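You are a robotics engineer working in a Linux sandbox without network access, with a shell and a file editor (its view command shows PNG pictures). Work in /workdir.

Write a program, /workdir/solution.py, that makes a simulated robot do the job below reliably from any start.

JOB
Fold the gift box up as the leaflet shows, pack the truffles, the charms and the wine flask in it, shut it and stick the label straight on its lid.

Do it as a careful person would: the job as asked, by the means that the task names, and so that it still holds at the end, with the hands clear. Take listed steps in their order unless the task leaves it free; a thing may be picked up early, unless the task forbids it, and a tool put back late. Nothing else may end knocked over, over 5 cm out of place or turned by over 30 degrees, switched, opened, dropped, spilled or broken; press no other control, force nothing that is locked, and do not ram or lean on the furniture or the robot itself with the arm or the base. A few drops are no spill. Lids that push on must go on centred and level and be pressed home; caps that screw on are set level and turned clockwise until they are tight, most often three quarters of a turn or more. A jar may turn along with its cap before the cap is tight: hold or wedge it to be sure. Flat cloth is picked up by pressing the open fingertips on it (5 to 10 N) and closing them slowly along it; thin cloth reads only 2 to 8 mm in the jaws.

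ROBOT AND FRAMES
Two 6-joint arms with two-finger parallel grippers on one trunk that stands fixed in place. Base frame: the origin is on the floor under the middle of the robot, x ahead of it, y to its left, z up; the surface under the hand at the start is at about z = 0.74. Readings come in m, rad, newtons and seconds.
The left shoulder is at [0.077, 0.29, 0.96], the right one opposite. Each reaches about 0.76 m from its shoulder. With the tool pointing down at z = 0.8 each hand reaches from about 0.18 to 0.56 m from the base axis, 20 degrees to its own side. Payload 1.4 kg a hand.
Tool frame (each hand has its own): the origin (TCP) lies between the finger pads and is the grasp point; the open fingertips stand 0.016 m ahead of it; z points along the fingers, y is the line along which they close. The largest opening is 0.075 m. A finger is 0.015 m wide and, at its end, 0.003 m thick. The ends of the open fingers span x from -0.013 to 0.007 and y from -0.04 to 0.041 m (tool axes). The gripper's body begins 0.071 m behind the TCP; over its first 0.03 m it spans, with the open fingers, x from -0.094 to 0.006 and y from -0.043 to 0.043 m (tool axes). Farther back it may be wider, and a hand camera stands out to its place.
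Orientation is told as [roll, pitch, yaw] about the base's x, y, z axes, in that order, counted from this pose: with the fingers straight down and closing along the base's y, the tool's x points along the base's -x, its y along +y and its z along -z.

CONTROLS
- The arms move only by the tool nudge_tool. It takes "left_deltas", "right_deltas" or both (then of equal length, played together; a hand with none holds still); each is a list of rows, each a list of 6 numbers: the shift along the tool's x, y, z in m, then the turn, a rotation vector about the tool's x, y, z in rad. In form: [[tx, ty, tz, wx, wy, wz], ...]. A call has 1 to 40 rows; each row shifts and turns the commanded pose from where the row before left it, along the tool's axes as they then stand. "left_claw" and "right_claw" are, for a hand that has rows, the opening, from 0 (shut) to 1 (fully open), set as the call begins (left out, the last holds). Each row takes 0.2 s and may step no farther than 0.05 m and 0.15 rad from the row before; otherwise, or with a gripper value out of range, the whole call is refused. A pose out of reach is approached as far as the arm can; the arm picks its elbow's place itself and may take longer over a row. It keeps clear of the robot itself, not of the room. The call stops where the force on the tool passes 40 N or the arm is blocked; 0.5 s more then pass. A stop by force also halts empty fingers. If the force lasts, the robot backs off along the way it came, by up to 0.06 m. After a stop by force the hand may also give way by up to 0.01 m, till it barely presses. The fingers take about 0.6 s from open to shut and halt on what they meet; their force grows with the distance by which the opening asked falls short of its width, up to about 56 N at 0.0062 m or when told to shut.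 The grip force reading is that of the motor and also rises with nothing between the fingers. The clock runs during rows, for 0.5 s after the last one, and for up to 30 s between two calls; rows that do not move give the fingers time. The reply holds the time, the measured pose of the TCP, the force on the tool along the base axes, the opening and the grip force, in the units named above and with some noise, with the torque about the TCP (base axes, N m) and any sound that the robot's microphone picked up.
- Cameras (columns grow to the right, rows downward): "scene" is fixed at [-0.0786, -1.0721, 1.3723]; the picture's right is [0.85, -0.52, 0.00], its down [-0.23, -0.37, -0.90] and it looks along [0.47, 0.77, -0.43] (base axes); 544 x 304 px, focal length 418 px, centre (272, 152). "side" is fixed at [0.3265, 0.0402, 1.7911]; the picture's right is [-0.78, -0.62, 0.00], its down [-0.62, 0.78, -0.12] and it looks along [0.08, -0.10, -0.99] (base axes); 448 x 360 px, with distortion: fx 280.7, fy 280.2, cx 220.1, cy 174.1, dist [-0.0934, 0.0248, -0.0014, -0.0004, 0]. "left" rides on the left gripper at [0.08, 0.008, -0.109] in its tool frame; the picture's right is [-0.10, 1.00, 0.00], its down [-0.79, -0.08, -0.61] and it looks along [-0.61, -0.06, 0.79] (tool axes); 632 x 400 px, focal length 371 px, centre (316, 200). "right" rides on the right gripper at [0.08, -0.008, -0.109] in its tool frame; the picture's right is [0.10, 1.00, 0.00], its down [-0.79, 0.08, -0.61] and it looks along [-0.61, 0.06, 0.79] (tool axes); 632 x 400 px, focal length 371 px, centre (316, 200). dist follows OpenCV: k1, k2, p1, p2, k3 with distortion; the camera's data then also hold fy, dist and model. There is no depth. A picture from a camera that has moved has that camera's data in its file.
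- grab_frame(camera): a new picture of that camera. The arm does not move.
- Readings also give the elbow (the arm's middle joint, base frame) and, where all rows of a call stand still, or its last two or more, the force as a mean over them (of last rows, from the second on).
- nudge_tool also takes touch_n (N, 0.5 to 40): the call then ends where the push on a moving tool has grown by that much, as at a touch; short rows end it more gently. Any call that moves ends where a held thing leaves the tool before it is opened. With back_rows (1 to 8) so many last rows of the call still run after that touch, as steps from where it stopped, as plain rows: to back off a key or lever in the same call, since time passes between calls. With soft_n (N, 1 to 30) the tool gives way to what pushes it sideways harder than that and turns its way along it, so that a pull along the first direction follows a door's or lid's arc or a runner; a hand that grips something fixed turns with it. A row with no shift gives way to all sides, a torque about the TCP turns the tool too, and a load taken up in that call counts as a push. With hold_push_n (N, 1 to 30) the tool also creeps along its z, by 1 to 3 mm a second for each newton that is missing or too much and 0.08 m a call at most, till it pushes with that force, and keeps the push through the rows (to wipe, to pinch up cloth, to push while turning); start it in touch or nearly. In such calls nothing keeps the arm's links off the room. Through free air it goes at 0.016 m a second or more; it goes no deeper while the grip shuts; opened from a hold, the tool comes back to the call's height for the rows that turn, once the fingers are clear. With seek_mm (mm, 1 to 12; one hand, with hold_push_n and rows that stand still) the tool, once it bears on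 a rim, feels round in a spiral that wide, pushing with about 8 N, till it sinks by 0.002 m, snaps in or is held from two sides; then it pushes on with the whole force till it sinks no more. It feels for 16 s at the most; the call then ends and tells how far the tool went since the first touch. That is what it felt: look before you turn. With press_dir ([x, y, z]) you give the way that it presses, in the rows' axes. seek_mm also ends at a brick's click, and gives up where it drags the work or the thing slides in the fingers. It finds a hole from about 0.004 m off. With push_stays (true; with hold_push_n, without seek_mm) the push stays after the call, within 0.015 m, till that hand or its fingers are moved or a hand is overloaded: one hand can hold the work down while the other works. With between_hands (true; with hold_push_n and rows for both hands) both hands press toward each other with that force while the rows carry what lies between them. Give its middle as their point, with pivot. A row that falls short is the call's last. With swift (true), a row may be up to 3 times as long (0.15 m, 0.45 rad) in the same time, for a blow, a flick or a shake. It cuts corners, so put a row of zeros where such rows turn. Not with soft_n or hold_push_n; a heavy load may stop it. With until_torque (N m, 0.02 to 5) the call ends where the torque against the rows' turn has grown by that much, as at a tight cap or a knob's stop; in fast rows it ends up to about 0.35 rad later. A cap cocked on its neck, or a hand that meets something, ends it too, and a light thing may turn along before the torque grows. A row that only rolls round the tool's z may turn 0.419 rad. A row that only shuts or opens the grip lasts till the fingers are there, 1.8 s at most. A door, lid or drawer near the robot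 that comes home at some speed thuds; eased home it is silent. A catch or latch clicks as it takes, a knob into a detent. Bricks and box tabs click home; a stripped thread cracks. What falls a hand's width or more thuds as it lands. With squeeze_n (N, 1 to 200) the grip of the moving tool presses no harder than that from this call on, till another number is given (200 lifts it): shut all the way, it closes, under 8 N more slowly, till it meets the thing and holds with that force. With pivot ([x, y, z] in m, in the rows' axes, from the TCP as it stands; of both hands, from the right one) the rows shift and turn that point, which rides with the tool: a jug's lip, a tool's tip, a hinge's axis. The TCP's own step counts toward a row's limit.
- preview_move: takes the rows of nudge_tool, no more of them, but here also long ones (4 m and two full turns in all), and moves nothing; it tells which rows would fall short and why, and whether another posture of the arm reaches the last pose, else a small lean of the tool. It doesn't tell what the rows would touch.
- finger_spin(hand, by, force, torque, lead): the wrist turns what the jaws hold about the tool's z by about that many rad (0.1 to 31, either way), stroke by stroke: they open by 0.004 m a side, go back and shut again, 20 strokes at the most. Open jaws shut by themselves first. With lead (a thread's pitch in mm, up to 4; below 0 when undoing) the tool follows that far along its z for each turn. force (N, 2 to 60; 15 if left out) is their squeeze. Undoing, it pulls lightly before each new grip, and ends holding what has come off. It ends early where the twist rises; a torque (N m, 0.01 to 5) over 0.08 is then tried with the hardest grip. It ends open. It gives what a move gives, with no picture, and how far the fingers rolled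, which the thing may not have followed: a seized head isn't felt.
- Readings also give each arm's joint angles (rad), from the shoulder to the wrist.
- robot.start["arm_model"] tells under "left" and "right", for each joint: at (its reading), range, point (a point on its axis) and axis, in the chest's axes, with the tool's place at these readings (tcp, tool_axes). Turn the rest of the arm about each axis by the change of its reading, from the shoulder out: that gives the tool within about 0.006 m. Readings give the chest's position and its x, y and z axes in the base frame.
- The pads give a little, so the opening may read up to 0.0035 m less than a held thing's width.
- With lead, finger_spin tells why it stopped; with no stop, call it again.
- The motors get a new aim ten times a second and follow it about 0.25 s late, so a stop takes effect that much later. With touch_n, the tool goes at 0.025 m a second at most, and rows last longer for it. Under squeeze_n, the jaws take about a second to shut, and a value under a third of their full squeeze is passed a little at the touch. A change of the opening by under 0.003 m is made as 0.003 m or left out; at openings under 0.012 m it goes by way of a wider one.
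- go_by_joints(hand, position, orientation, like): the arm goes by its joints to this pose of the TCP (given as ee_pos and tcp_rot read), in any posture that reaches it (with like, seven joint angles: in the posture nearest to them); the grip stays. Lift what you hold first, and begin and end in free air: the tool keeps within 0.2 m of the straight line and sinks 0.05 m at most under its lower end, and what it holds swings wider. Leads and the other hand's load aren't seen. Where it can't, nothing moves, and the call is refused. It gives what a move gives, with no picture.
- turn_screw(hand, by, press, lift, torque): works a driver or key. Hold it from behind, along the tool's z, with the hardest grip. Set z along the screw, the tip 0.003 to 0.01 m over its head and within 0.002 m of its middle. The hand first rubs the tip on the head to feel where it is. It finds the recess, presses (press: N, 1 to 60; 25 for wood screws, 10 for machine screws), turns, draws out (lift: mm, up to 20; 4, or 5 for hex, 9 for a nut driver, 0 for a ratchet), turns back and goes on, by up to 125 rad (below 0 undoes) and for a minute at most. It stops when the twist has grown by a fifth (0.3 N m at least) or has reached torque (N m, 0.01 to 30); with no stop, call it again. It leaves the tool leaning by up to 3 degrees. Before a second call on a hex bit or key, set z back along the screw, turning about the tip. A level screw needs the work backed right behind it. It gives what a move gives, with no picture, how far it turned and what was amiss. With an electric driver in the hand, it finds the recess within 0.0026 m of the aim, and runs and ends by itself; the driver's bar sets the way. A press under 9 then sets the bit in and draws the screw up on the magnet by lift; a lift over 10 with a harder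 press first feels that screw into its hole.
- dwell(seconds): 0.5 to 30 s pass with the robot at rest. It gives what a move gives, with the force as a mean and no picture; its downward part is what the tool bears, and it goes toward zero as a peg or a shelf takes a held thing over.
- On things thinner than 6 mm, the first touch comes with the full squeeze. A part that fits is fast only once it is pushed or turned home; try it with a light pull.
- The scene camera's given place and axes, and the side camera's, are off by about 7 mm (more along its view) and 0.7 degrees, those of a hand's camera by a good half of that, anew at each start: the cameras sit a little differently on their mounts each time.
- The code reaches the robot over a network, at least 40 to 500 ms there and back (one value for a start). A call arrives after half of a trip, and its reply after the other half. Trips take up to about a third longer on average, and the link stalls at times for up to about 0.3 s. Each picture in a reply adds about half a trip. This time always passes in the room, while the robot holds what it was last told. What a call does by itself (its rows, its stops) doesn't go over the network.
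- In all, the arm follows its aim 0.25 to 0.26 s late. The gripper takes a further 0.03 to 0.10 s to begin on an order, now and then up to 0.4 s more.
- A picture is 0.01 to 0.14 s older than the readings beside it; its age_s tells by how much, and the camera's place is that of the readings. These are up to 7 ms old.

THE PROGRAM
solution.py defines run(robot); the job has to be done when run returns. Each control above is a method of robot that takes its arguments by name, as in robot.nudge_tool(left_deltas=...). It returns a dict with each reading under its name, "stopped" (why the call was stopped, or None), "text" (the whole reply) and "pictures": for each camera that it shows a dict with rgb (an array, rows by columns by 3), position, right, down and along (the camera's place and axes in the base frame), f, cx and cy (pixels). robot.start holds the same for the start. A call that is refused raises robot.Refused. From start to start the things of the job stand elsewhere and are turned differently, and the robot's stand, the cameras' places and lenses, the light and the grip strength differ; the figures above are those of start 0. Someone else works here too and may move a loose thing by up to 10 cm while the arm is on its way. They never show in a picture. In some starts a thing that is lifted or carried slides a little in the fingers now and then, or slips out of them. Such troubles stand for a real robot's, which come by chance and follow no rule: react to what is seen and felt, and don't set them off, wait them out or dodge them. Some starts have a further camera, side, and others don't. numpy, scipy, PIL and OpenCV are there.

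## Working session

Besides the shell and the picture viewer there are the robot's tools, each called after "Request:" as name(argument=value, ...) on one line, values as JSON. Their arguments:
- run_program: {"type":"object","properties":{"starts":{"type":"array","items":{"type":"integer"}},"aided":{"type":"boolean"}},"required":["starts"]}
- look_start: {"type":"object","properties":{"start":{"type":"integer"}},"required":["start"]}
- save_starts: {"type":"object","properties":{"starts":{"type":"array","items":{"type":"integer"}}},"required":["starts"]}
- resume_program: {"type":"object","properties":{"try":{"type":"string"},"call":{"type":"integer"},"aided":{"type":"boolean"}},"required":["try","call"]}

Start 0 reads:
time_s: 0.0
left_ee_pos: [0.3052, 0.138, 0.9567]
left_tcp_rot: [0.002, -0.004, -0.004]
left_force: [0.0, -0.2, 0.0]
left_moment: [-0.02, 0.05, -0.01]
left_width: 0.0749
left_grip_force: 0.1
left_joint angles: [0.513, 0.227, 0.0, 1.663, 1.248, 1.574, 0.51]
left_elbow: [0.1289, 0.261, 1.2171]
right_ee_pos: [0.3198, -0.0989, 0.9566]
right_tcp_rot: [0.0, -0.003, 0.002]
right_force: [-0.3, -0.4, 0.1]
right_moment: [-0.02, -0.02, 0.0]
right_width: 0.0749
right_grip_force: 0.0
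right_joint angles: [0.586, 0.354, 0.0, 1.497, 1.286, 1.573, 0.583]
right_elbow: [0.153, -0.2381, 1.2081]
chest position: [-0.0, -0.0001, 0.96]
chest axes: [[1.0, -0.0004, 0.0], [0.0004, 1.0, 0.0], [0.0, 0.0, 1.0]]
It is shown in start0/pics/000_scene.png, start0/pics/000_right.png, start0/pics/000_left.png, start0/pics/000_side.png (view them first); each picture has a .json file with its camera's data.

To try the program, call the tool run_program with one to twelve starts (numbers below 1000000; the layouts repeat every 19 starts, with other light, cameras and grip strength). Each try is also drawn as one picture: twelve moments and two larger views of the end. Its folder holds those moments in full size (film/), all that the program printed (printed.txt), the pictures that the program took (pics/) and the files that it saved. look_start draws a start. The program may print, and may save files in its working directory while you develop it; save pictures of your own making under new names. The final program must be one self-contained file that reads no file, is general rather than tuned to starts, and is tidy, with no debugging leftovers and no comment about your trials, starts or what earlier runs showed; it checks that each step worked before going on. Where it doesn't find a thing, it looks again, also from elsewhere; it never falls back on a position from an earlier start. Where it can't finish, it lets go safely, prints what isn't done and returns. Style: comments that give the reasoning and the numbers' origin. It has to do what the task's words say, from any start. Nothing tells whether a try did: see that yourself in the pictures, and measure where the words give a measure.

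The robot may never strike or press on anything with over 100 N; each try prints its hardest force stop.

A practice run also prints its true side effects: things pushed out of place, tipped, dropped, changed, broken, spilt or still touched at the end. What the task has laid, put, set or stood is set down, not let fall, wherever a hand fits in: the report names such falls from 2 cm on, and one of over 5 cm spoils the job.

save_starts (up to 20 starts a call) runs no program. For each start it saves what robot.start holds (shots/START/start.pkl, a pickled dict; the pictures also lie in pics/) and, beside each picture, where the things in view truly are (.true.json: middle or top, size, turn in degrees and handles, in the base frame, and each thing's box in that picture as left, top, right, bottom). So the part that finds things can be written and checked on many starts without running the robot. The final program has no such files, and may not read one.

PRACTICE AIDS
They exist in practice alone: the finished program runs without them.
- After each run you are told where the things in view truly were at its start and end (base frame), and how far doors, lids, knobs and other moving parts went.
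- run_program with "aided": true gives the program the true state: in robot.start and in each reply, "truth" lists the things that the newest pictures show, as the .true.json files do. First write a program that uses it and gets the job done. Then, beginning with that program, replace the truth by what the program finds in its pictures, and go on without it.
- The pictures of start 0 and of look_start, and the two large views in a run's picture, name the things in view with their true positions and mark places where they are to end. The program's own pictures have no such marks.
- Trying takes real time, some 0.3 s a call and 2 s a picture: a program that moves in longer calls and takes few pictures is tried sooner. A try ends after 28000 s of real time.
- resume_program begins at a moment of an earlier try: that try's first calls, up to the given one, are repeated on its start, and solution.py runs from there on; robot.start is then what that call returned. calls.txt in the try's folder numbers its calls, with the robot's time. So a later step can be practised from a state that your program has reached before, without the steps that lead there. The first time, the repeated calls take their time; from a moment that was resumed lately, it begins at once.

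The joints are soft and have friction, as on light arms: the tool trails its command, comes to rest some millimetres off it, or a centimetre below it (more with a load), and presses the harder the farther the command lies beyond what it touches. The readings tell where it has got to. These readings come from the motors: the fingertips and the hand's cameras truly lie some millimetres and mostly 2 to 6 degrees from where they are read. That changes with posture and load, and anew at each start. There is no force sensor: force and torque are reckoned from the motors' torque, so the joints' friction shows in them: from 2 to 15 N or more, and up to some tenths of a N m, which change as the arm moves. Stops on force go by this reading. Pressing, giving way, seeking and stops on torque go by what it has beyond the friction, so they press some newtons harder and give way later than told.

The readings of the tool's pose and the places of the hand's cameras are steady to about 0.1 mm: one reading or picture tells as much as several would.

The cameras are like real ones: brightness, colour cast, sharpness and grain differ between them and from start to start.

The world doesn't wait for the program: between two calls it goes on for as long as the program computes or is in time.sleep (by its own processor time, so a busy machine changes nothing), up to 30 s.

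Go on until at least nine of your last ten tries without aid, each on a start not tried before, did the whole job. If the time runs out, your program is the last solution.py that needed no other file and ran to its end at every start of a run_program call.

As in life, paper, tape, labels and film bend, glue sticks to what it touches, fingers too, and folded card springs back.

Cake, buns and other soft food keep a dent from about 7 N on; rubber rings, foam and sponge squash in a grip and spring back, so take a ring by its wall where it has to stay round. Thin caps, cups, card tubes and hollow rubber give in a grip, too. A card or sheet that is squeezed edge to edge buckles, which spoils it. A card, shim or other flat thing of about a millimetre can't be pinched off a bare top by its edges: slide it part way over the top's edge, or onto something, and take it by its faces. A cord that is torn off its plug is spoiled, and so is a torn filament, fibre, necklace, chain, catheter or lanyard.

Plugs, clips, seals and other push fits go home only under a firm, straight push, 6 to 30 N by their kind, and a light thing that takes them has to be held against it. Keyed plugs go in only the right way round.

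```bash
cd /workdir; ls -laR . | head -50; for f in start0/pics/*.json; do echo $f; cat $f; echo; done
```

```text
.:
total 16
drwxr-xr-x  4 agent agent 4096 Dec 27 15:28 .
drwxr-xr-x 22 root  root  4096 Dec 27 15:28 ..
drwxr-xr-x  2 agent agent 4096 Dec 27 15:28 pics
drwxr-xr-x  3 agent agent 4096 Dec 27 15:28 start0

./pics:
total 8
drwxr-xr-x 2 agent agent 4096 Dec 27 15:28 .
drwxr-xr-x 4 agent agent 4096 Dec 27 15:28 ..

./start0:
total 12
drwxr-xr-x 3 agent agent 4096 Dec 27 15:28 .
drwxr-xr-x 4 agent agent 4096 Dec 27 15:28 ..
drwxr-xr-x 2 agent agent 4096 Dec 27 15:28 pics

./start0/pics:
total 1296
drwxr-xr-x 2 agent agent   4096 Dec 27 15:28 .
drwxr-xr-x 3 agent agent   4096 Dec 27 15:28 ..
-rw-r--r-- 1 agent agent    196 Jan  1  1970 000_left.json
-rw-r--r-- 1 agent agent 372261 Jan  1  1970 000_left.png
-rw-r--r-- 1 agent agent    199 Jan  1  1970 000_right.json
-rw-r--r-- 1 agent agent 398446 Jan  1  1970 000_right.png
-rw-r--r-- 1 agent agent    200 Jan  1  1970 000_scene.json
-rw-r--r-- 1 agent agent 259513 Jan  1  1970 000_scene.png
-rw-r--r-- 1 agent agent    277 Jan  1  1970 000_side.json
-rw-r--r-- 1 agent agent 262993 Jan  1  1970 000_side.png
start0/pics/000_left.json
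{"position": [0.224, 0.146, 1.0662], "right": [0.1017, 0.9948, 0.0027], "down": [0.7837, -0.0818, 0.6156], "along": [0.6127, -0.0604, -0.788], "f": 370.6, "cx": 316.0, "cy": 200.0, "age_s": 0.037}
start0/pics/000_right.json
{"position": [0.2395, -0.1078, 1.0659], "right": [-0.0981, 0.9952, 0.0013], "down": [0.7844, 0.0766, 0.6155], "along": [0.6124, 0.0614, -0.7881], "f": 370.6, "cx": 316.0, "cy": 200.0, "age_s": 0.023}
start0/pics/000_scene.json
{"position": [-0.0786, -1.0721, 1.3723], "right": [0.8521, -0.5234, 0.0], "down": [-0.2264, -0.3686, -0.9016], "along": [0.4719, 0.7682, -0.4326], "f": 417.6, "cx": 272.0, "cy": 152.0, "age_s": 0.052}
start0/pics/000_side.json
{"position": [0.3265, 0.0402, 1.7911], "right": [-0.7818, -0.6235, 0.0], "down": [-0.6186, 0.7757, -0.125], "along": [0.078, -0.0977, -0.9922], "f": 280.7, "cx": 220.1, "cy": 174.1, "fy": 280.2, "dist": [-0.0934, 0.0248, -0.0014, -0.0004, 0], "model": "radial", "age_s": 0.036}
```

View /workdir/start0/pics/000_scene.png

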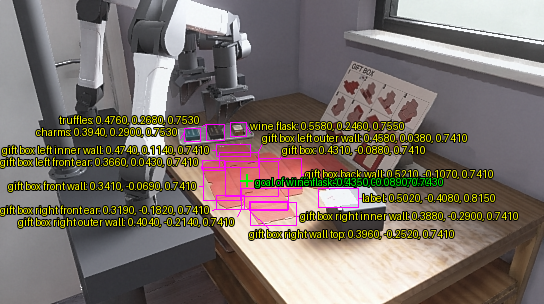

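View /workdir/start0/pics/000_right.png

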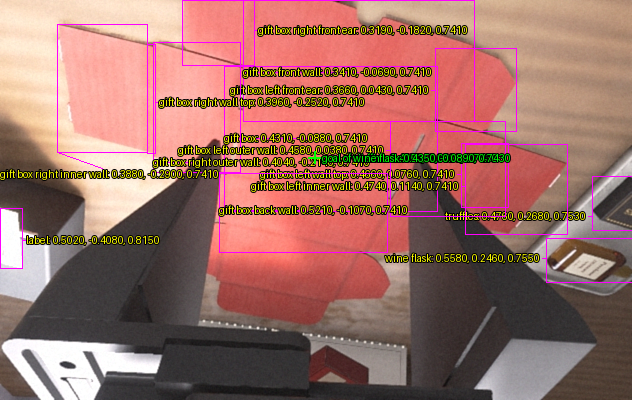

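View /workdir/start0/pics/000_left.png

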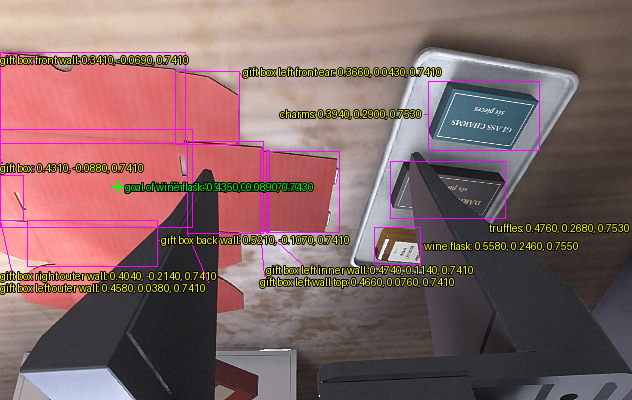

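View /workdir/start0/pics/000_side.png

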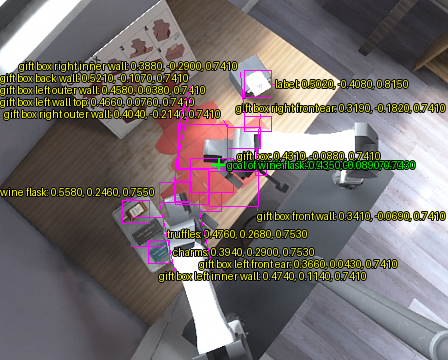

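Request:
save_starts(starts=[0,1,2,3,4,5,6,7,8,9,10,11,12,13,14,15,16,17,18])

```text
shots/0: start.pkl, pics/000_scene.true.json, pics/000_right.true.json, pics/000_left.true.json, pics/000_side.true.json
shots/1: start.pkl, pics/000_scene.true.json, pics/000_right.true.json, pics/000_left.true.json, pics/000_side.true.json
shots/2: start.pkl, pics/000_scene.true.json, pics/000_right.true.json, pics/000_left.true.json, pics/000_side.true.json
shots/3: start.pkl, pics/000_scene.true.json, pics/000_right.true.json, pics/000_left.true.json, pics/000_side.true.json
shots/4: start.pkl, pics/000_scene.true.json, pics/000_right.true.json, pics/000_left.true.json, pics/000_side.true.json
shots/5: start.pkl, pics/000_scene.true.json, pics/000_right.true.json, pics/000_left.true.json, pics/000_side.true.json
shots/6: start.pkl, pics/000_scene.true.json, pics/000_right.true.json, pics/000_left.true.json, pics/000_side.true.json
shots/7: start.pkl, pics/000_scene.true.json, pics/000_right.true.json, pics/000_left.true.json, pics/000_side.true.json
shots/8: start.pkl, pics/000_scene.true.json, pics/000_right.true.json, pics/000_left.true.json, pics/000_side.true.json
shots/9: start.pkl, pics/000_scene.true.json, pics/000_right.true.json, pics/000_left.true.json, pics/000_side.true.json
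shots/10: start.pkl, pics/000_scene.true.json, pics/000_right.true.json, pics/000_left.true.json, pics/000_side.true.json
shots/11: start.pkl, pics/000_scene.true.json, pics/000_right.true.json, pics/000_left.true.json, pics/000_side.true.json
shots/12: start.pkl, pics/000_scene.true.json, pics/000_right.true.json, pics/000_left.true.json, pics/000_side.true.json
shots/13: start.pkl, pics/000_scene.true.json, pics/000_right.true.json, pics/000_left.true.json, pics/000_side.true.json
shots/14: start.pkl, pics/000_scene.true.json, pics/000_right.true.json, pics/000_left.true.json, pics/000_side.true.json
shots/15: start.pkl, pics/000_scene.true.json, pics/000_right.true.json, pics/000_left.true.json, pics/000_side.true.json
shots/16: start.pkl, pics/000_scene.true.json, pics/000_right.true.json, pics/000_left.true.json, pics/000_side.true.json
shots/17: start.pkl, pics/000_scene.true.json, pics/000_right.true.json, pics/000_left.true.json, pics/000_side.true.json
shots/18: start.pkl, pics/000_scene.true.json, pics/000_right.true.json, pics/000_left.true.json, pics/000_side.true.json
```

```bash
cd /workdir; nproc; free -g; python3 -V; python3 -c "import cv2,scipy,numpy;print(cv2.__version__,scipy.__version__,numpy.__version__)"; pip list 2>/dev/null | head -50
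```

```text
2
               total        used        free      shared  buff/cache   available
Mem:               3           0           3           0           0           3
Swap:              0           0           0
Python 3.13.15
4.12.0 1.16.1 2.3.5
```

```bash
cd /workdir; ls shots/0 shots/0/pics; for f in shots/0/pics/*.true.json; do echo $f; cat $f; echo; done; python3 -c "
import pickle
d=pickle.load(open('shots/0/start.pkl','rb'))
for k,v in d.items():
    if k=='pictures':
        for c,p in v.items(): print(c,{a:(b if a!='rgb' else b.shape) for a,b in p.items()})
    else: print(k,repr(v))
"
```

```text
shots/0:
pics
start.pkl

shots/0/pics:
000_left.json
000_left.png
000_left.true.json
000_right.json
000_right.png
000_right.true.json
000_scene.json
000_scene.png
000_scene.true.json
000_side.json
000_side.png
000_side.true.json
shots/0/pics/000_left.true.json
{"time_s": 0.0, "things": [{"name": "gift box", "centre": [0.431, -0.088, 0.741], "size": [0.186, 0.113, 0.003], "yaw": -102.0, "tilt": 0, "foot_top_z": [0.74, 0.743], "box": [0, 129, 192, 227]}, {"name": "truffles", "centre": [0.476, 0.268, 0.753], "size": [0.105, 0.05, 0.017], "yaw": -105.0, "tilt": 0, "foot_top_z": [0.745, 0.762], "box": [390, 161, 505, 218]}, {"name": "gift box inside", "top": [0.435, -0.089, 0.743], "size": [0.142, 0.086], "yaw": -102.0}, {"name": "charms", "centre": [0.394, 0.29, 0.753], "size": [0.08, 0.05, 0.016], "yaw": -105.0, "tilt": 0, "foot_top_z": [0.745, 0.761], "box": [428, 81, 539, 150]}, {"name": "wine flask", "centre": [0.558, 0.246, 0.755], "size": [0.046, 0.1, 0.02], "yaw": -15.0, "tilt": 0, "foot_top_z": [0.745, 0.765], "box": [374, 227, 420, 264]}, {"name": "label", "centre": [0.502, -0.408, 0.815], "size": [0.07, 0.08, 0.0], "yaw": -110.0, "tilt": 0, "foot_top_z":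 [0.814, 0.816]}, {"name": "gift box front wall", "centre": [0.341, -0.069, 0.741], "moves": "turns", "axis": [0.21, 0.98, 0.0], "pivot": [0.376, -0.076, 0.741], "now": 0.0, "shut_open": [90.0, 0.0], "box": [0, 52, 185, 143]}, {"name": "gift box right front ear", "centre": [0.319, -0.182, 0.741], "handles": [[0.318, -0.202, 0.741]], "moves": "turns", "axis": [-0.98, 0.21, 0.0], "pivot": [0.322, -0.157, 0.741], "now": -0.0, "shut_open": [90.0, 0.0]}, {"name": "gift box left front ear", "centre": [0.366, 0.043, 0.741], "handles": [[0.374, 0.061, 0.741]], "moves": "turns", "axis": [0.98, -0.21, 0.0], "pivot": [0.359, 0.019, 0.741], "now": -0.0, "shut_open": [90.0, 0.0], "box": [175, 71, 239, 144]}, {"name": "gift box right outer wall", "centre": [0.404, -0.214, 0.741], "moves": "turns", "axis": [-0.98, 0.21, 0.0], "pivot": [0.412, -0.179, 0.741], "now": -0.0, "shut_open": [90.0, 0.0], "box": [0, 175, 23, 220]}, {"name": "gift box left inner wall", "centre": [0.474, 0.114, 0.741], "handles": [[0.479, 0.14, 0.741]], "moves": "turns", "axis": [0.98, -0.21, 0.0], "pivot": [0.466, 0.079, 0.741], "now": 0.0, "shut_open": [90.0, 0.0], "box": [266, 151, 339, 232]}, {"name": "gift box right wall top", "centre": [0.396, -0.252, 0.741], "moves": "turns", "axis": [-0.98, 0.21, 0.0], "pivot": [0.397, -0.249, 0.741], "now": 0.0, "shut_open": [90.0, 0.0]}, {"name": "gift box left wall top", "centre": [0.466, 0.076, 0.741], "moves": "turns", "axis": [0.98, -0.21, 0.0], "pivot": [0.465, 0.073, 0.741], "now": 0.0, "shut_open": [90.0, 0.0], "box": [260, 150, 269, 231]}, {"name": "gift box left outer wall", "centre": [0.458, 0.038, 0.741], "moves": "turns", "axis": [0.98, -0.21, 0.0], "pivot": [0.45, 0.003, 0.741], "now": -0.0, "shut_open": [90.0, 0.0], "box": [187, 141, 263, 233]}, {"name": "gift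 box back wall", "centre": [0.521, -0.107, 0.741], "moves": "turns", "axis": [-0.21, -0.98, 0.0], "pivot": [0.486, -0.1, 0.741], "now": -0.0, "shut_open": [90.0, 0.0], "box": [27, 220, 157, 266]}, {"name": "gift box right inner wall", "centre": [0.388, -0.29, 0.741], "handles": [[0.383, -0.316, 0.741]], "moves": "turns", "axis": [-0.98, 0.21, 0.0], "pivot": [0.396, -0.255, 0.741], "now": 0.0, "shut_open": [90.0, 0.0]}]}
shots/0/pics/000_right.true.json
{"time_s": 0.0, "things": [{"name": "gift box", "centre": [0.431, -0.088, 0.741], "size": [0.186, 0.113, 0.003], "yaw": -102.0, "tilt": 0, "foot_top_z": [0.74, 0.743], "box": [224, 66, 437, 211]}, {"name": "truffles", "centre": [0.476, 0.268, 0.753], "size": [0.105, 0.05, 0.017], "yaw": -105.0, "tilt": 0, "foot_top_z": [0.745, 0.762], "box": [592, 176, 632, 230]}, {"name": "gift box inside", "top": [0.435, -0.089, 0.743], "size": [0.142, 0.086], "yaw": -102.0}, {"name": "charms", "centre": [0.394, 0.29, 0.753], "size": [0.08, 0.05, 0.016], "yaw": -105.0, "tilt": 0, "foot_top_z": [0.745, 0.761]}, {"name": "wine flask", "centre": [0.558, 0.246, 0.755], "size": [0.046, 0.1, 0.02], "yaw": -15.0, "tilt": 0, "foot_top_z": [0.745, 0.765], "box": [546, 238, 632, 282]}, {"name": "label", "centre": [0.502, -0.408, 0.815], "size": [0.07, 0.08, 0.0], "yaw": -110.0, "tilt": 0, "foot_top_z": [0.814, 0.816], "box": [0, 208, 22, 268]}, {"name": "gift box front wall", "centre": [0.341, -0.069, 0.741], "moves": "turns", "axis": [0.21, 0.98, 0.0], "pivot": [0.376, -0.076, 0.741], "now": 0.0, "shut_open": [90.0, 0.0], "box": [243, 0, 474, 121]}, {"name": "gift box right front ear", "centre": [0.319, -0.182, 0.741], "handles": [[0.318, -0.202, 0.741]], "moves": "turns", "axis": [-0.98, 0.21, 0.0], "pivot": [0.322, -0.157, 0.741], "now": -0.0,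 "shut_open": [90.0, 0.0], "box": [182, 0, 254, 65]}, {"name": "gift box left front ear", "centre": [0.366, 0.043, 0.741], "handles": [[0.374, 0.061, 0.741]], "moves": "turns", "axis": [0.98, -0.21, 0.0], "pivot": [0.359, 0.019, 0.741], "now": -0.0, "shut_open": [90.0, 0.0], "box": [435, 48, 516, 131]}, {"name": "gift box right outer wall", "centre": [0.404, -0.214, 0.741], "moves": "turns", "axis": [-0.98, 0.21, 0.0], "pivot": [0.412, -0.179, 0.741], "now": -0.0, "shut_open": [90.0, 0.0], "box": [153, 42, 240, 172]}, {"name": "gift box left inner wall", "centre": [0.474, 0.114, 0.741], "handles": [[0.479, 0.14, 0.741]], "moves": "turns", "axis": [0.98, -0.21, 0.0], "pivot": [0.466, 0.079, 0.741], "now": 0.0, "shut_open": [90.0, 0.0], "box": [465, 144, 567, 234]}, {"name": "gift box right wall top", "centre": [0.396, -0.252, 0.741], "moves": "turns", "axis": [-0.98, 0.21, 0.0], "pivot": [0.397, -0.249, 0.741], "now": 0.0, "shut_open": [90.0, 0.0], "box": [147, 44, 155, 153]}, {"name": "gift box left wall top", "centre": [0.466, 0.076, 0.741], "moves": "turns", "axis": [0.98, -0.21, 0.0], "pivot": [0.465, 0.073, 0.741], "now": 0.0, "shut_open": [90.0, 0.0], "box": [461, 143, 508, 207]}, {"name": "gift box left outer wall", "centre": [0.458, 0.038, 0.741], "moves": "turns", "axis": [0.98, -0.21, 0.0], "pivot": [0.45, 0.003, 0.741], "now": -0.0, "shut_open": [90.0, 0.0], "box": [390, 121, 505, 216]}, {"name": "gift box back wall", "centre": [0.521, -0.107, 0.741], "moves": "turns", "axis": [-0.21, -0.98, 0.0], "pivot": [0.486, -0.1, 0.741], "now": -0.0, "shut_open": [90.0, 0.0], "box": [219, 173, 387, 252]}, {"name": "gift box right inner wall", "centre": [0.388, -0.29, 0.741], "handles": [[0.383, -0.316, 0.741]], "moves": "turns", "axis": [-0.98, 0.21, 0.0], "pivot": [0.396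, -0.255, 0.741], "now": 0.0, "shut_open": [90.0, 0.0], "box": [57, 24, 147, 152]}]}
shots/0/pics/000_scene.true.json
{"time_s": 0.0, "things": [{"name": "gift box", "centre": [0.431, -0.088, 0.741], "size": [0.186, 0.113, 0.003], "yaw": -102.0, "tilt": 0, "foot_top_z": [0.74, 0.743], "box": [225, 161, 278, 196]}, {"name": "truffles", "centre": [0.476, 0.268, 0.753], "size": [0.105, 0.05, 0.017], "yaw": -105.0, "tilt": 0, "foot_top_z": [0.745, 0.762], "box": [206, 124, 224, 140]}, {"name": "gift box inside", "top": [0.435, -0.089, 0.743], "size": [0.142, 0.086], "yaw": -102.0}, {"name": "charms", "centre": [0.394, 0.29, 0.753], "size": [0.08, 0.05, 0.016], "yaw": -105.0, "tilt": 0, "foot_top_z": [0.745, 0.761], "box": [184, 128, 200, 141]}, {"name": "wine flask", "centre": [0.558, 0.246, 0.755], "size": [0.046, 0.1, 0.02], "yaw": -15.0, "tilt": 0, "foot_top_z": [0.745, 0.765], "box": [230, 122, 246, 136]}, {"name": "label", "centre": [0.502, -0.408, 0.815], "size": [0.07, 0.08, 0.0], "yaw": -110.0, "tilt": 0, "foot_top_z": [0.814, 0.816], "box": [318, 188, 358, 207]}, {"name": "gift box front wall", "centre": [0.341, -0.069, 0.741], "moves": "turns", "axis": [0.21, 0.98, 0.0], "pivot": [0.376, -0.076, 0.741], "now": 0.0, "shut_open": [90.0, 0.0], "box": [203, 167, 240, 200]}, {"name": "gift box right front ear", "centre": [0.319, -0.182, 0.741], "handles": [[0.318, -0.202, 0.741]], "moves": "turns", "axis": [-0.98, 0.21, 0.0], "pivot": [0.322, -0.157, 0.741], "now": -0.0, "shut_open": [90.0, 0.0], "box": [216, 195, 244, 209]}, {"name": "gift box left front ear", "centre": [0.366, 0.043, 0.741], "handles": [[0.374, 0.061, 0.741]], "moves": "turns", "axis": [0.98, -0.21, 0.0], "pivot": [0.359, 0.019, 0.741], "now": -0.0, "shut_open": [90.0, 0.0], "box": [202, 160, 224, 170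]}, {"name": "gift box right outer wall", "centre": [0.404, -0.214, 0.741], "moves": "turns", "axis": [-0.98, 0.21, 0.0], "pivot": [0.412, -0.179, 0.741], "now": -0.0, "shut_open": [90.0, 0.0], "box": [241, 188, 288, 209]}, {"name": "gift box left inner wall", "centre": [0.474, 0.114, 0.741], "handles": [[0.479, 0.14, 0.741]], "moves": "turns", "axis": [0.98, -0.21, 0.0], "pivot": [0.466, 0.079, 0.741], "now": 0.0, "shut_open": [90.0, 0.0], "box": [216, 144, 250, 156]}, {"name": "gift box right wall top", "centre": [0.396, -0.252, 0.741], "moves": "turns", "axis": [-0.98, 0.21, 0.0], "pivot": [0.397, -0.249, 0.741], "now": 0.0, "shut_open": [90.0, 0.0], "box": [249, 201, 287, 210]}, {"name": "gift box left wall top", "centre": [0.466, 0.076, 0.741], "moves": "turns", "axis": [0.98, -0.21, 0.0], "pivot": [0.465, 0.073, 0.741], "now": 0.0, "shut_open": [90.0, 0.0]}, {"name": "gift box left outer wall", "centre": [0.458, 0.038, 0.741], "moves": "turns", "axis": [0.98, -0.21, 0.0], "pivot": [0.45, 0.003, 0.741], "now": -0.0, "shut_open": [90.0, 0.0], "box": [219, 152, 258, 167]}, {"name": "gift box back wall", "centre": [0.521, -0.107, 0.741], "moves": "turns", "axis": [-0.21, -0.98, 0.0], "pivot": [0.486, -0.1, 0.741], "now": -0.0, "shut_open": [90.0, 0.0], "box": [259, 158, 301, 188]}, {"name": "gift box right inner wall", "centre": [0.388, -0.29, 0.741], "handles": [[0.383, -0.316, 0.741]], "moves": "turns", "axis": [-0.98, 0.21, 0.0], "pivot": [0.396, -0.255, 0.741], "now": 0.0, "shut_open": [90.0, 0.0], "box": [250, 202, 296, 225]}]}
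shots/0/pics/000_side.true.json
{"time_s": 0.0, "things": [{"name": "gift box", "centre": [0.431, -0.088, 0.741], "size": [0.186, 0.113, 0.003], "yaw": -102.0, "tilt": 0, "foot_top_z": [0.74, 0.743], "box": [190, 158, 233, 192]}, {"name": "truffles", "centre": [0.476, 0.268, 0.753], "size": [0.105, 0.05, 0.017], "yaw": -105.0, "tilt": 0, "foot_top_z": [0.745, 0.762], "box": [131, 217, 163, 246]}, {"name": "gift box inside", "top": [0.435, -0.089, 0.743], "size": [0.142, 0.086], "yaw": -102.0}, {"name": "charms", "centre": [0.394, 0.29, 0.753], "size": [0.08, 0.05, 0.016], "yaw": -105.0, "tilt": 0, "foot_top_z": [0.745, 0.761], "box": [148, 240, 169, 263]}, {"name": "wine flask", "centre": [0.558, 0.246, 0.755], "size": [0.046, 0.1, 0.02], "yaw": -15.0, "tilt": 0, "foot_top_z": [0.745, 0.765], "box": [122, 200, 149, 223]}, {"name": "label", "centre": [0.502, -0.408, 0.815], "size": [0.07, 0.08, 0.0], "yaw": -110.0, "tilt": 0, "foot_top_z": [0.814, 0.816], "box": [244, 70, 271, 97]}, {"name": "gift box front wall", "centre": [0.341, -0.069, 0.741], "moves": "turns", "axis": [0.21, 0.98, 0.0], "pivot": [0.376, -0.076, 0.741], "now": 0.0, "shut_open": [90.0, 0.0], "box": [209, 171, 258, 206]}, {"name": "gift box right front ear", "centre": [0.319, -0.182, 0.741], "handles": [[0.318, -0.202, 0.741]], "moves": "turns", "axis": [-0.98, 0.21, 0.0], "pivot": [0.322, -0.157, 0.741], "now": -0.0, "shut_open": [90.0, 0.0], "box": [255, 164, 266, 175]}, {"name": "gift box left front ear", "centre": [0.366, 0.043, 0.741], "handles": [[0.374, 0.061, 0.741]], "moves": "turns", "axis": [0.98, -0.21, 0.0], "pivot": [0.359, 0.019, 0.741], "now": -0.0, "shut_open": [90.0, 0.0], "box": [199, 192, 221, 211]}, {"name": "gift box right outer wall", "centre": [0.404, -0.214, 0.741], "moves": "turns",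 "axis": [-0.98, 0.21, 0.0], "pivot": [0.412, -0.179, 0.741], "now": -0.0, "shut_open": [90.0, 0.0], "box": [227, 127, 260, 148]}, {"name": "gift box left inner wall", "centre": [0.474, 0.114, 0.741], "handles": [[0.479, 0.14, 0.741]], "moves": "turns", "axis": [0.98, -0.21, 0.0], "pivot": [0.466, 0.079, 0.741], "now": 0.0, "shut_open": [90.0, 0.0], "box": [159, 182, 189, 202]}, {"name": "gift box right wall top", "centre": [0.396, -0.252, 0.741], "moves": "turns", "axis": [-0.98, 0.21, 0.0], "pivot": [0.397, -0.249, 0.741], "now": 0.0, "shut_open": [90.0, 0.0]}, {"name": "gift box left wall top", "centre": [0.466, 0.076, 0.741], "moves": "turns", "axis": [0.98, -0.21, 0.0], "pivot": [0.465, 0.073, 0.741], "now": 0.0, "shut_open": [90.0, 0.0], "box": [174, 181, 191, 201]}, {"name": "gift box left outer wall", "centre": [0.458, 0.038, 0.741], "moves": "turns", "axis": [0.98, -0.21, 0.0], "pivot": [0.45, 0.003, 0.741], "now": -0.0, "shut_open": [90.0, 0.0], "box": [175, 169, 208, 204]}, {"name": "gift box back wall", "centre": [0.521, -0.107, 0.741], "moves": "turns", "axis": [-0.21, -0.98, 0.0], "pivot": [0.486, -0.1, 0.741], "now": -0.0, "shut_open": [90.0, 0.0], "box": [178, 124, 227, 168]}, {"name": "gift box right inner wall", "centre": [0.388, -0.29, 0.741], "handles": [[0.383, -0.316, 0.741]], "moves": "turns", "axis": [-0.98, 0.21, 0.0], "pivot": [0.396, -0.255, 0.741], "now": 0.0, "shut_open": [90.0, 0.0], "box": [244, 116, 271, 131]}]}
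stopped None
text 'time_s: 0.0\nleft_ee_pos: [0.3052, 0.138, 0.9567]\nleft_tcp_rot: [0.002, -0.004, -0.004]\nleft_force: [0.0, -0.2, 0.0]\nleft_moment: [-0.02, 0.05, -0.01]\nleft_width: 0.0749\nleft_grip_force: 0.1\nleft_joint angles: [0.513, 0.227, 0.0, 1.663, 1.248, 1.574, 0.51]\nleft_elbow: [0.1289, 0.261, 1.2171]\nright_ee_pos: [0.3198, -0.0989, 0.9566]\nright_tcp_rot: [0.0, -0.003, 0.002]\nright_force: [-0.3, -0.4, 0.1]\nright_moment: [-0.02, -0.02, 0.0]\nright_width: 0.0749\nright_grip_force: 0.0\nright_joint angles: [0.586, 0.354, 0.0, 1.497, 1.286, 1.573, 0.583]\nright_elbow: [0.153, -0.2381, 1.2081]\nchest position: [-0.0, -0.0001, 0.96]\nchest axes: [[1.0, -0.0004, 0.0], [0.0004, 1.0, 0.0], [0.0, 0.0, 1.0]]'
time_s 0.0
left_ee_pos [0.3052, 0.138, 0.9567]
left_tcp_rot [0.002, -0.004, -0.004]
left_force [0.0, -0.2, 0.0]
left_moment [-0.02, 0.05, -0.01]
left_width 0.0749
left_grip_force 0.1
left_joint angles [0.513, 0.227, 0.0, 1.663, 1.248, 1.574, 0.51]
left_elbow [0.1289, 0.261, 1.2171]
right_ee_pos [0.3198, -0.0989, 0.9566]
right_tcp_rot [0.0, -0.003, 0.002]
right_force [-0.3, -0.4, 0.1]
right_moment [-0.02, -0.02, 0.0]
right_width 0.0749
right_grip_force 0.0
right_joint angles [0.586, 0.354, 0.0, 1.497, 1.286, 1.573, 0.583]
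right_elbow [0.153, -0.2381, 1.2081]
chest position [-0.0, -0.0001, 0.96]
chest axes [[1.0, -0.0004, 0.0], [0.0004, 1.0, 0.0], [0.0, 0.0, 1.0]]
scene {'position': array([-0.0786, -1.0721,  1.3723]), 'right': array([ 0.8521, -0.5234,  0.    ]), 'down': array([-0.2264, -0.3686, -0.9016]), 'along': array([ 0.4719,  0.7682, -0.4326]), 'f': 417.6, 'cx': 272.0, 'cy': 152.0, 'age_s': 0.052, 'rgb': (304, 544, 3)}
right {'position': array([ 0.2395, -0.1078,  1.0659]), 'right': array([-0.0981,  0.9952,  0.0013]), 'down': array([0.7844, 0.0766, 0.6155]), 'along': array([ 0.6124,  0.0614, -0.7881]), 'f': 370.6, 'cx': 316.0, 'cy': 200.0, 'age_s': 0.023, 'rgb': (400, 632, 3)}
left {'position': array([0.224 , 0.146 , 1.0662]), 'right': array([0.1017, 0.9948, 0.0027]), 'down': array([ 0.7837, -0.0818,  0.6156]), 'along': array([ 0.6127, -0.0604, -0.788 ]), 'f': 370.6, 'cx': 316.0, 'cy': 200.0, 'age_s': 0.037, 'rgb': (400, 632, 3)}
side {'position': array([0.3265, 0.0402, 1.7911]), 'right': array([-0.7818, -0.6235,  0.    ]), 'down': array([-0.6186,  0.7757, -0.125 ]), 'along': array([ 0.078 , -0.0977, -0.9922]), 'f': 280.7, 'cx': 220.1, 'cy': 174.1, 'fy': 280.2, 'dist': array([-0.0934,  0.0248, -0.0014, -0.0004,  0.    ]), 'model': 'radial', 'age_s': 0.036, 'rgb': (360, 448, 3)}
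arm_model {'left': {'at': [0.51225, 0.22672, 0.0, 1.66347, 1.24826, 1.57394, 0.50999], 'range': [[-2.58309, 3.01942], [-1.53589, 2.05949], [0.0, 0.0], [0.03491, 3.05433], [-1.53589, 1.53589], [0.03491, 3.10669], [-2.05949, 2.05949]], 'point': [[0.06, 0.3, -0.0409], [0.0774, 0.2902, 0.0], [0.0774, 0.2902, 0.0], [0.1291, 0.2611, 0.2572], [0.3483, 0.1378, 0.2373], [0.383, 0.1184, 0.1634], [0.3487, 0.1378, 0.128]], 'axis': [[0.0, 0.0, -1.0], [0.4902, 0.8716, 0.0], [0.0, 0.0, 0.0], [0.4902, 0.8716, 0.0], [0.4902, 0.8716, 0.0], [0.8716, -0.4902, 0.0032], [-0.0044, -0.0012, 1.0]], 'slides': [False, False, False, False, False, False, False], 'tcp': [0.3053, 0.138, -0.0032], 'tool_axes': [[-1.0, 0.0023, -0.0044], [0.0023, 1.0, 0.0013], [0.0044, 0.0012, -1.0]]}, 'right': {'at': [0.58608, 0.35465, 0.0, 1.49767, 1.28613, 1.57237, 0.58346], 'range': [[-2.58309, 3.01942], [-1.53589, 2.05949], [0.0, 0.0], [0.03491, 3.05433], [-1.53589, 1.53589], [0.03491, 3.10669], [-2.05949, 2.05949]], 'point': [[0.06, -0.3, -0.0409], [0.0766, -0.2889, 0.0], [0.0766, -0.2889, 0.0], [0.153, -0.2382, 0.2476], [0.363, -0.0988, 0.2372], [0.3961, -0.0768, 0.1633], [0.3633, -0.0987, 0.1279]], 'axis': [[0.0, 0.0, 1.0], [-0.5531, 0.8331, 0.0], [0.0, 0.0, 0.0], [-0.5531, 0.8331, 0.0], [-0.5531, 0.8331, 0.0], [-0.8331, -0.5531, -0.0033], [0.0036, 0.0004, -1.0]], 'slides': [False, False, False, False, False, False, False], 'tcp': [0.3198, -0.0987, -0.0033], 'tool_axes': [[-1.0, -0.0027, -0.0036], [-0.0027, 1.0, 0.0004], [0.0036, 0.0004, -1.0]]}}
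```

```bash
cd /workdir; mkdir -p v tools; cat > tools/up.py <<'E'
import sys,cv2
# up.py in out scale [x0 y0 x1 y1]
a=sys.argv
im=cv2.imread(a[1]); s=float(a[3])
if len(a)>4:
    x0,y0,x1,y1=map(int,a[4:8]); im=im[y0:y1,x0:x1]
cv2.imwrite(a[2],cv2.resize(im,None,fx=s,fy=s,interpolation=cv2.INTER_CUBIC))
E
python3 tools/up.py shots/0/pics/000_scene.png v/a.png 3; python3 tools/up.py shots/0/pics/000_right.png v/b.png 2;  python3 tools/up.py shots/0/pics/000_left.png v/c.png 2; python3 tools/up.py shots/0/pics/000_side.png v/d.png 3
```

```text
(no output)
```

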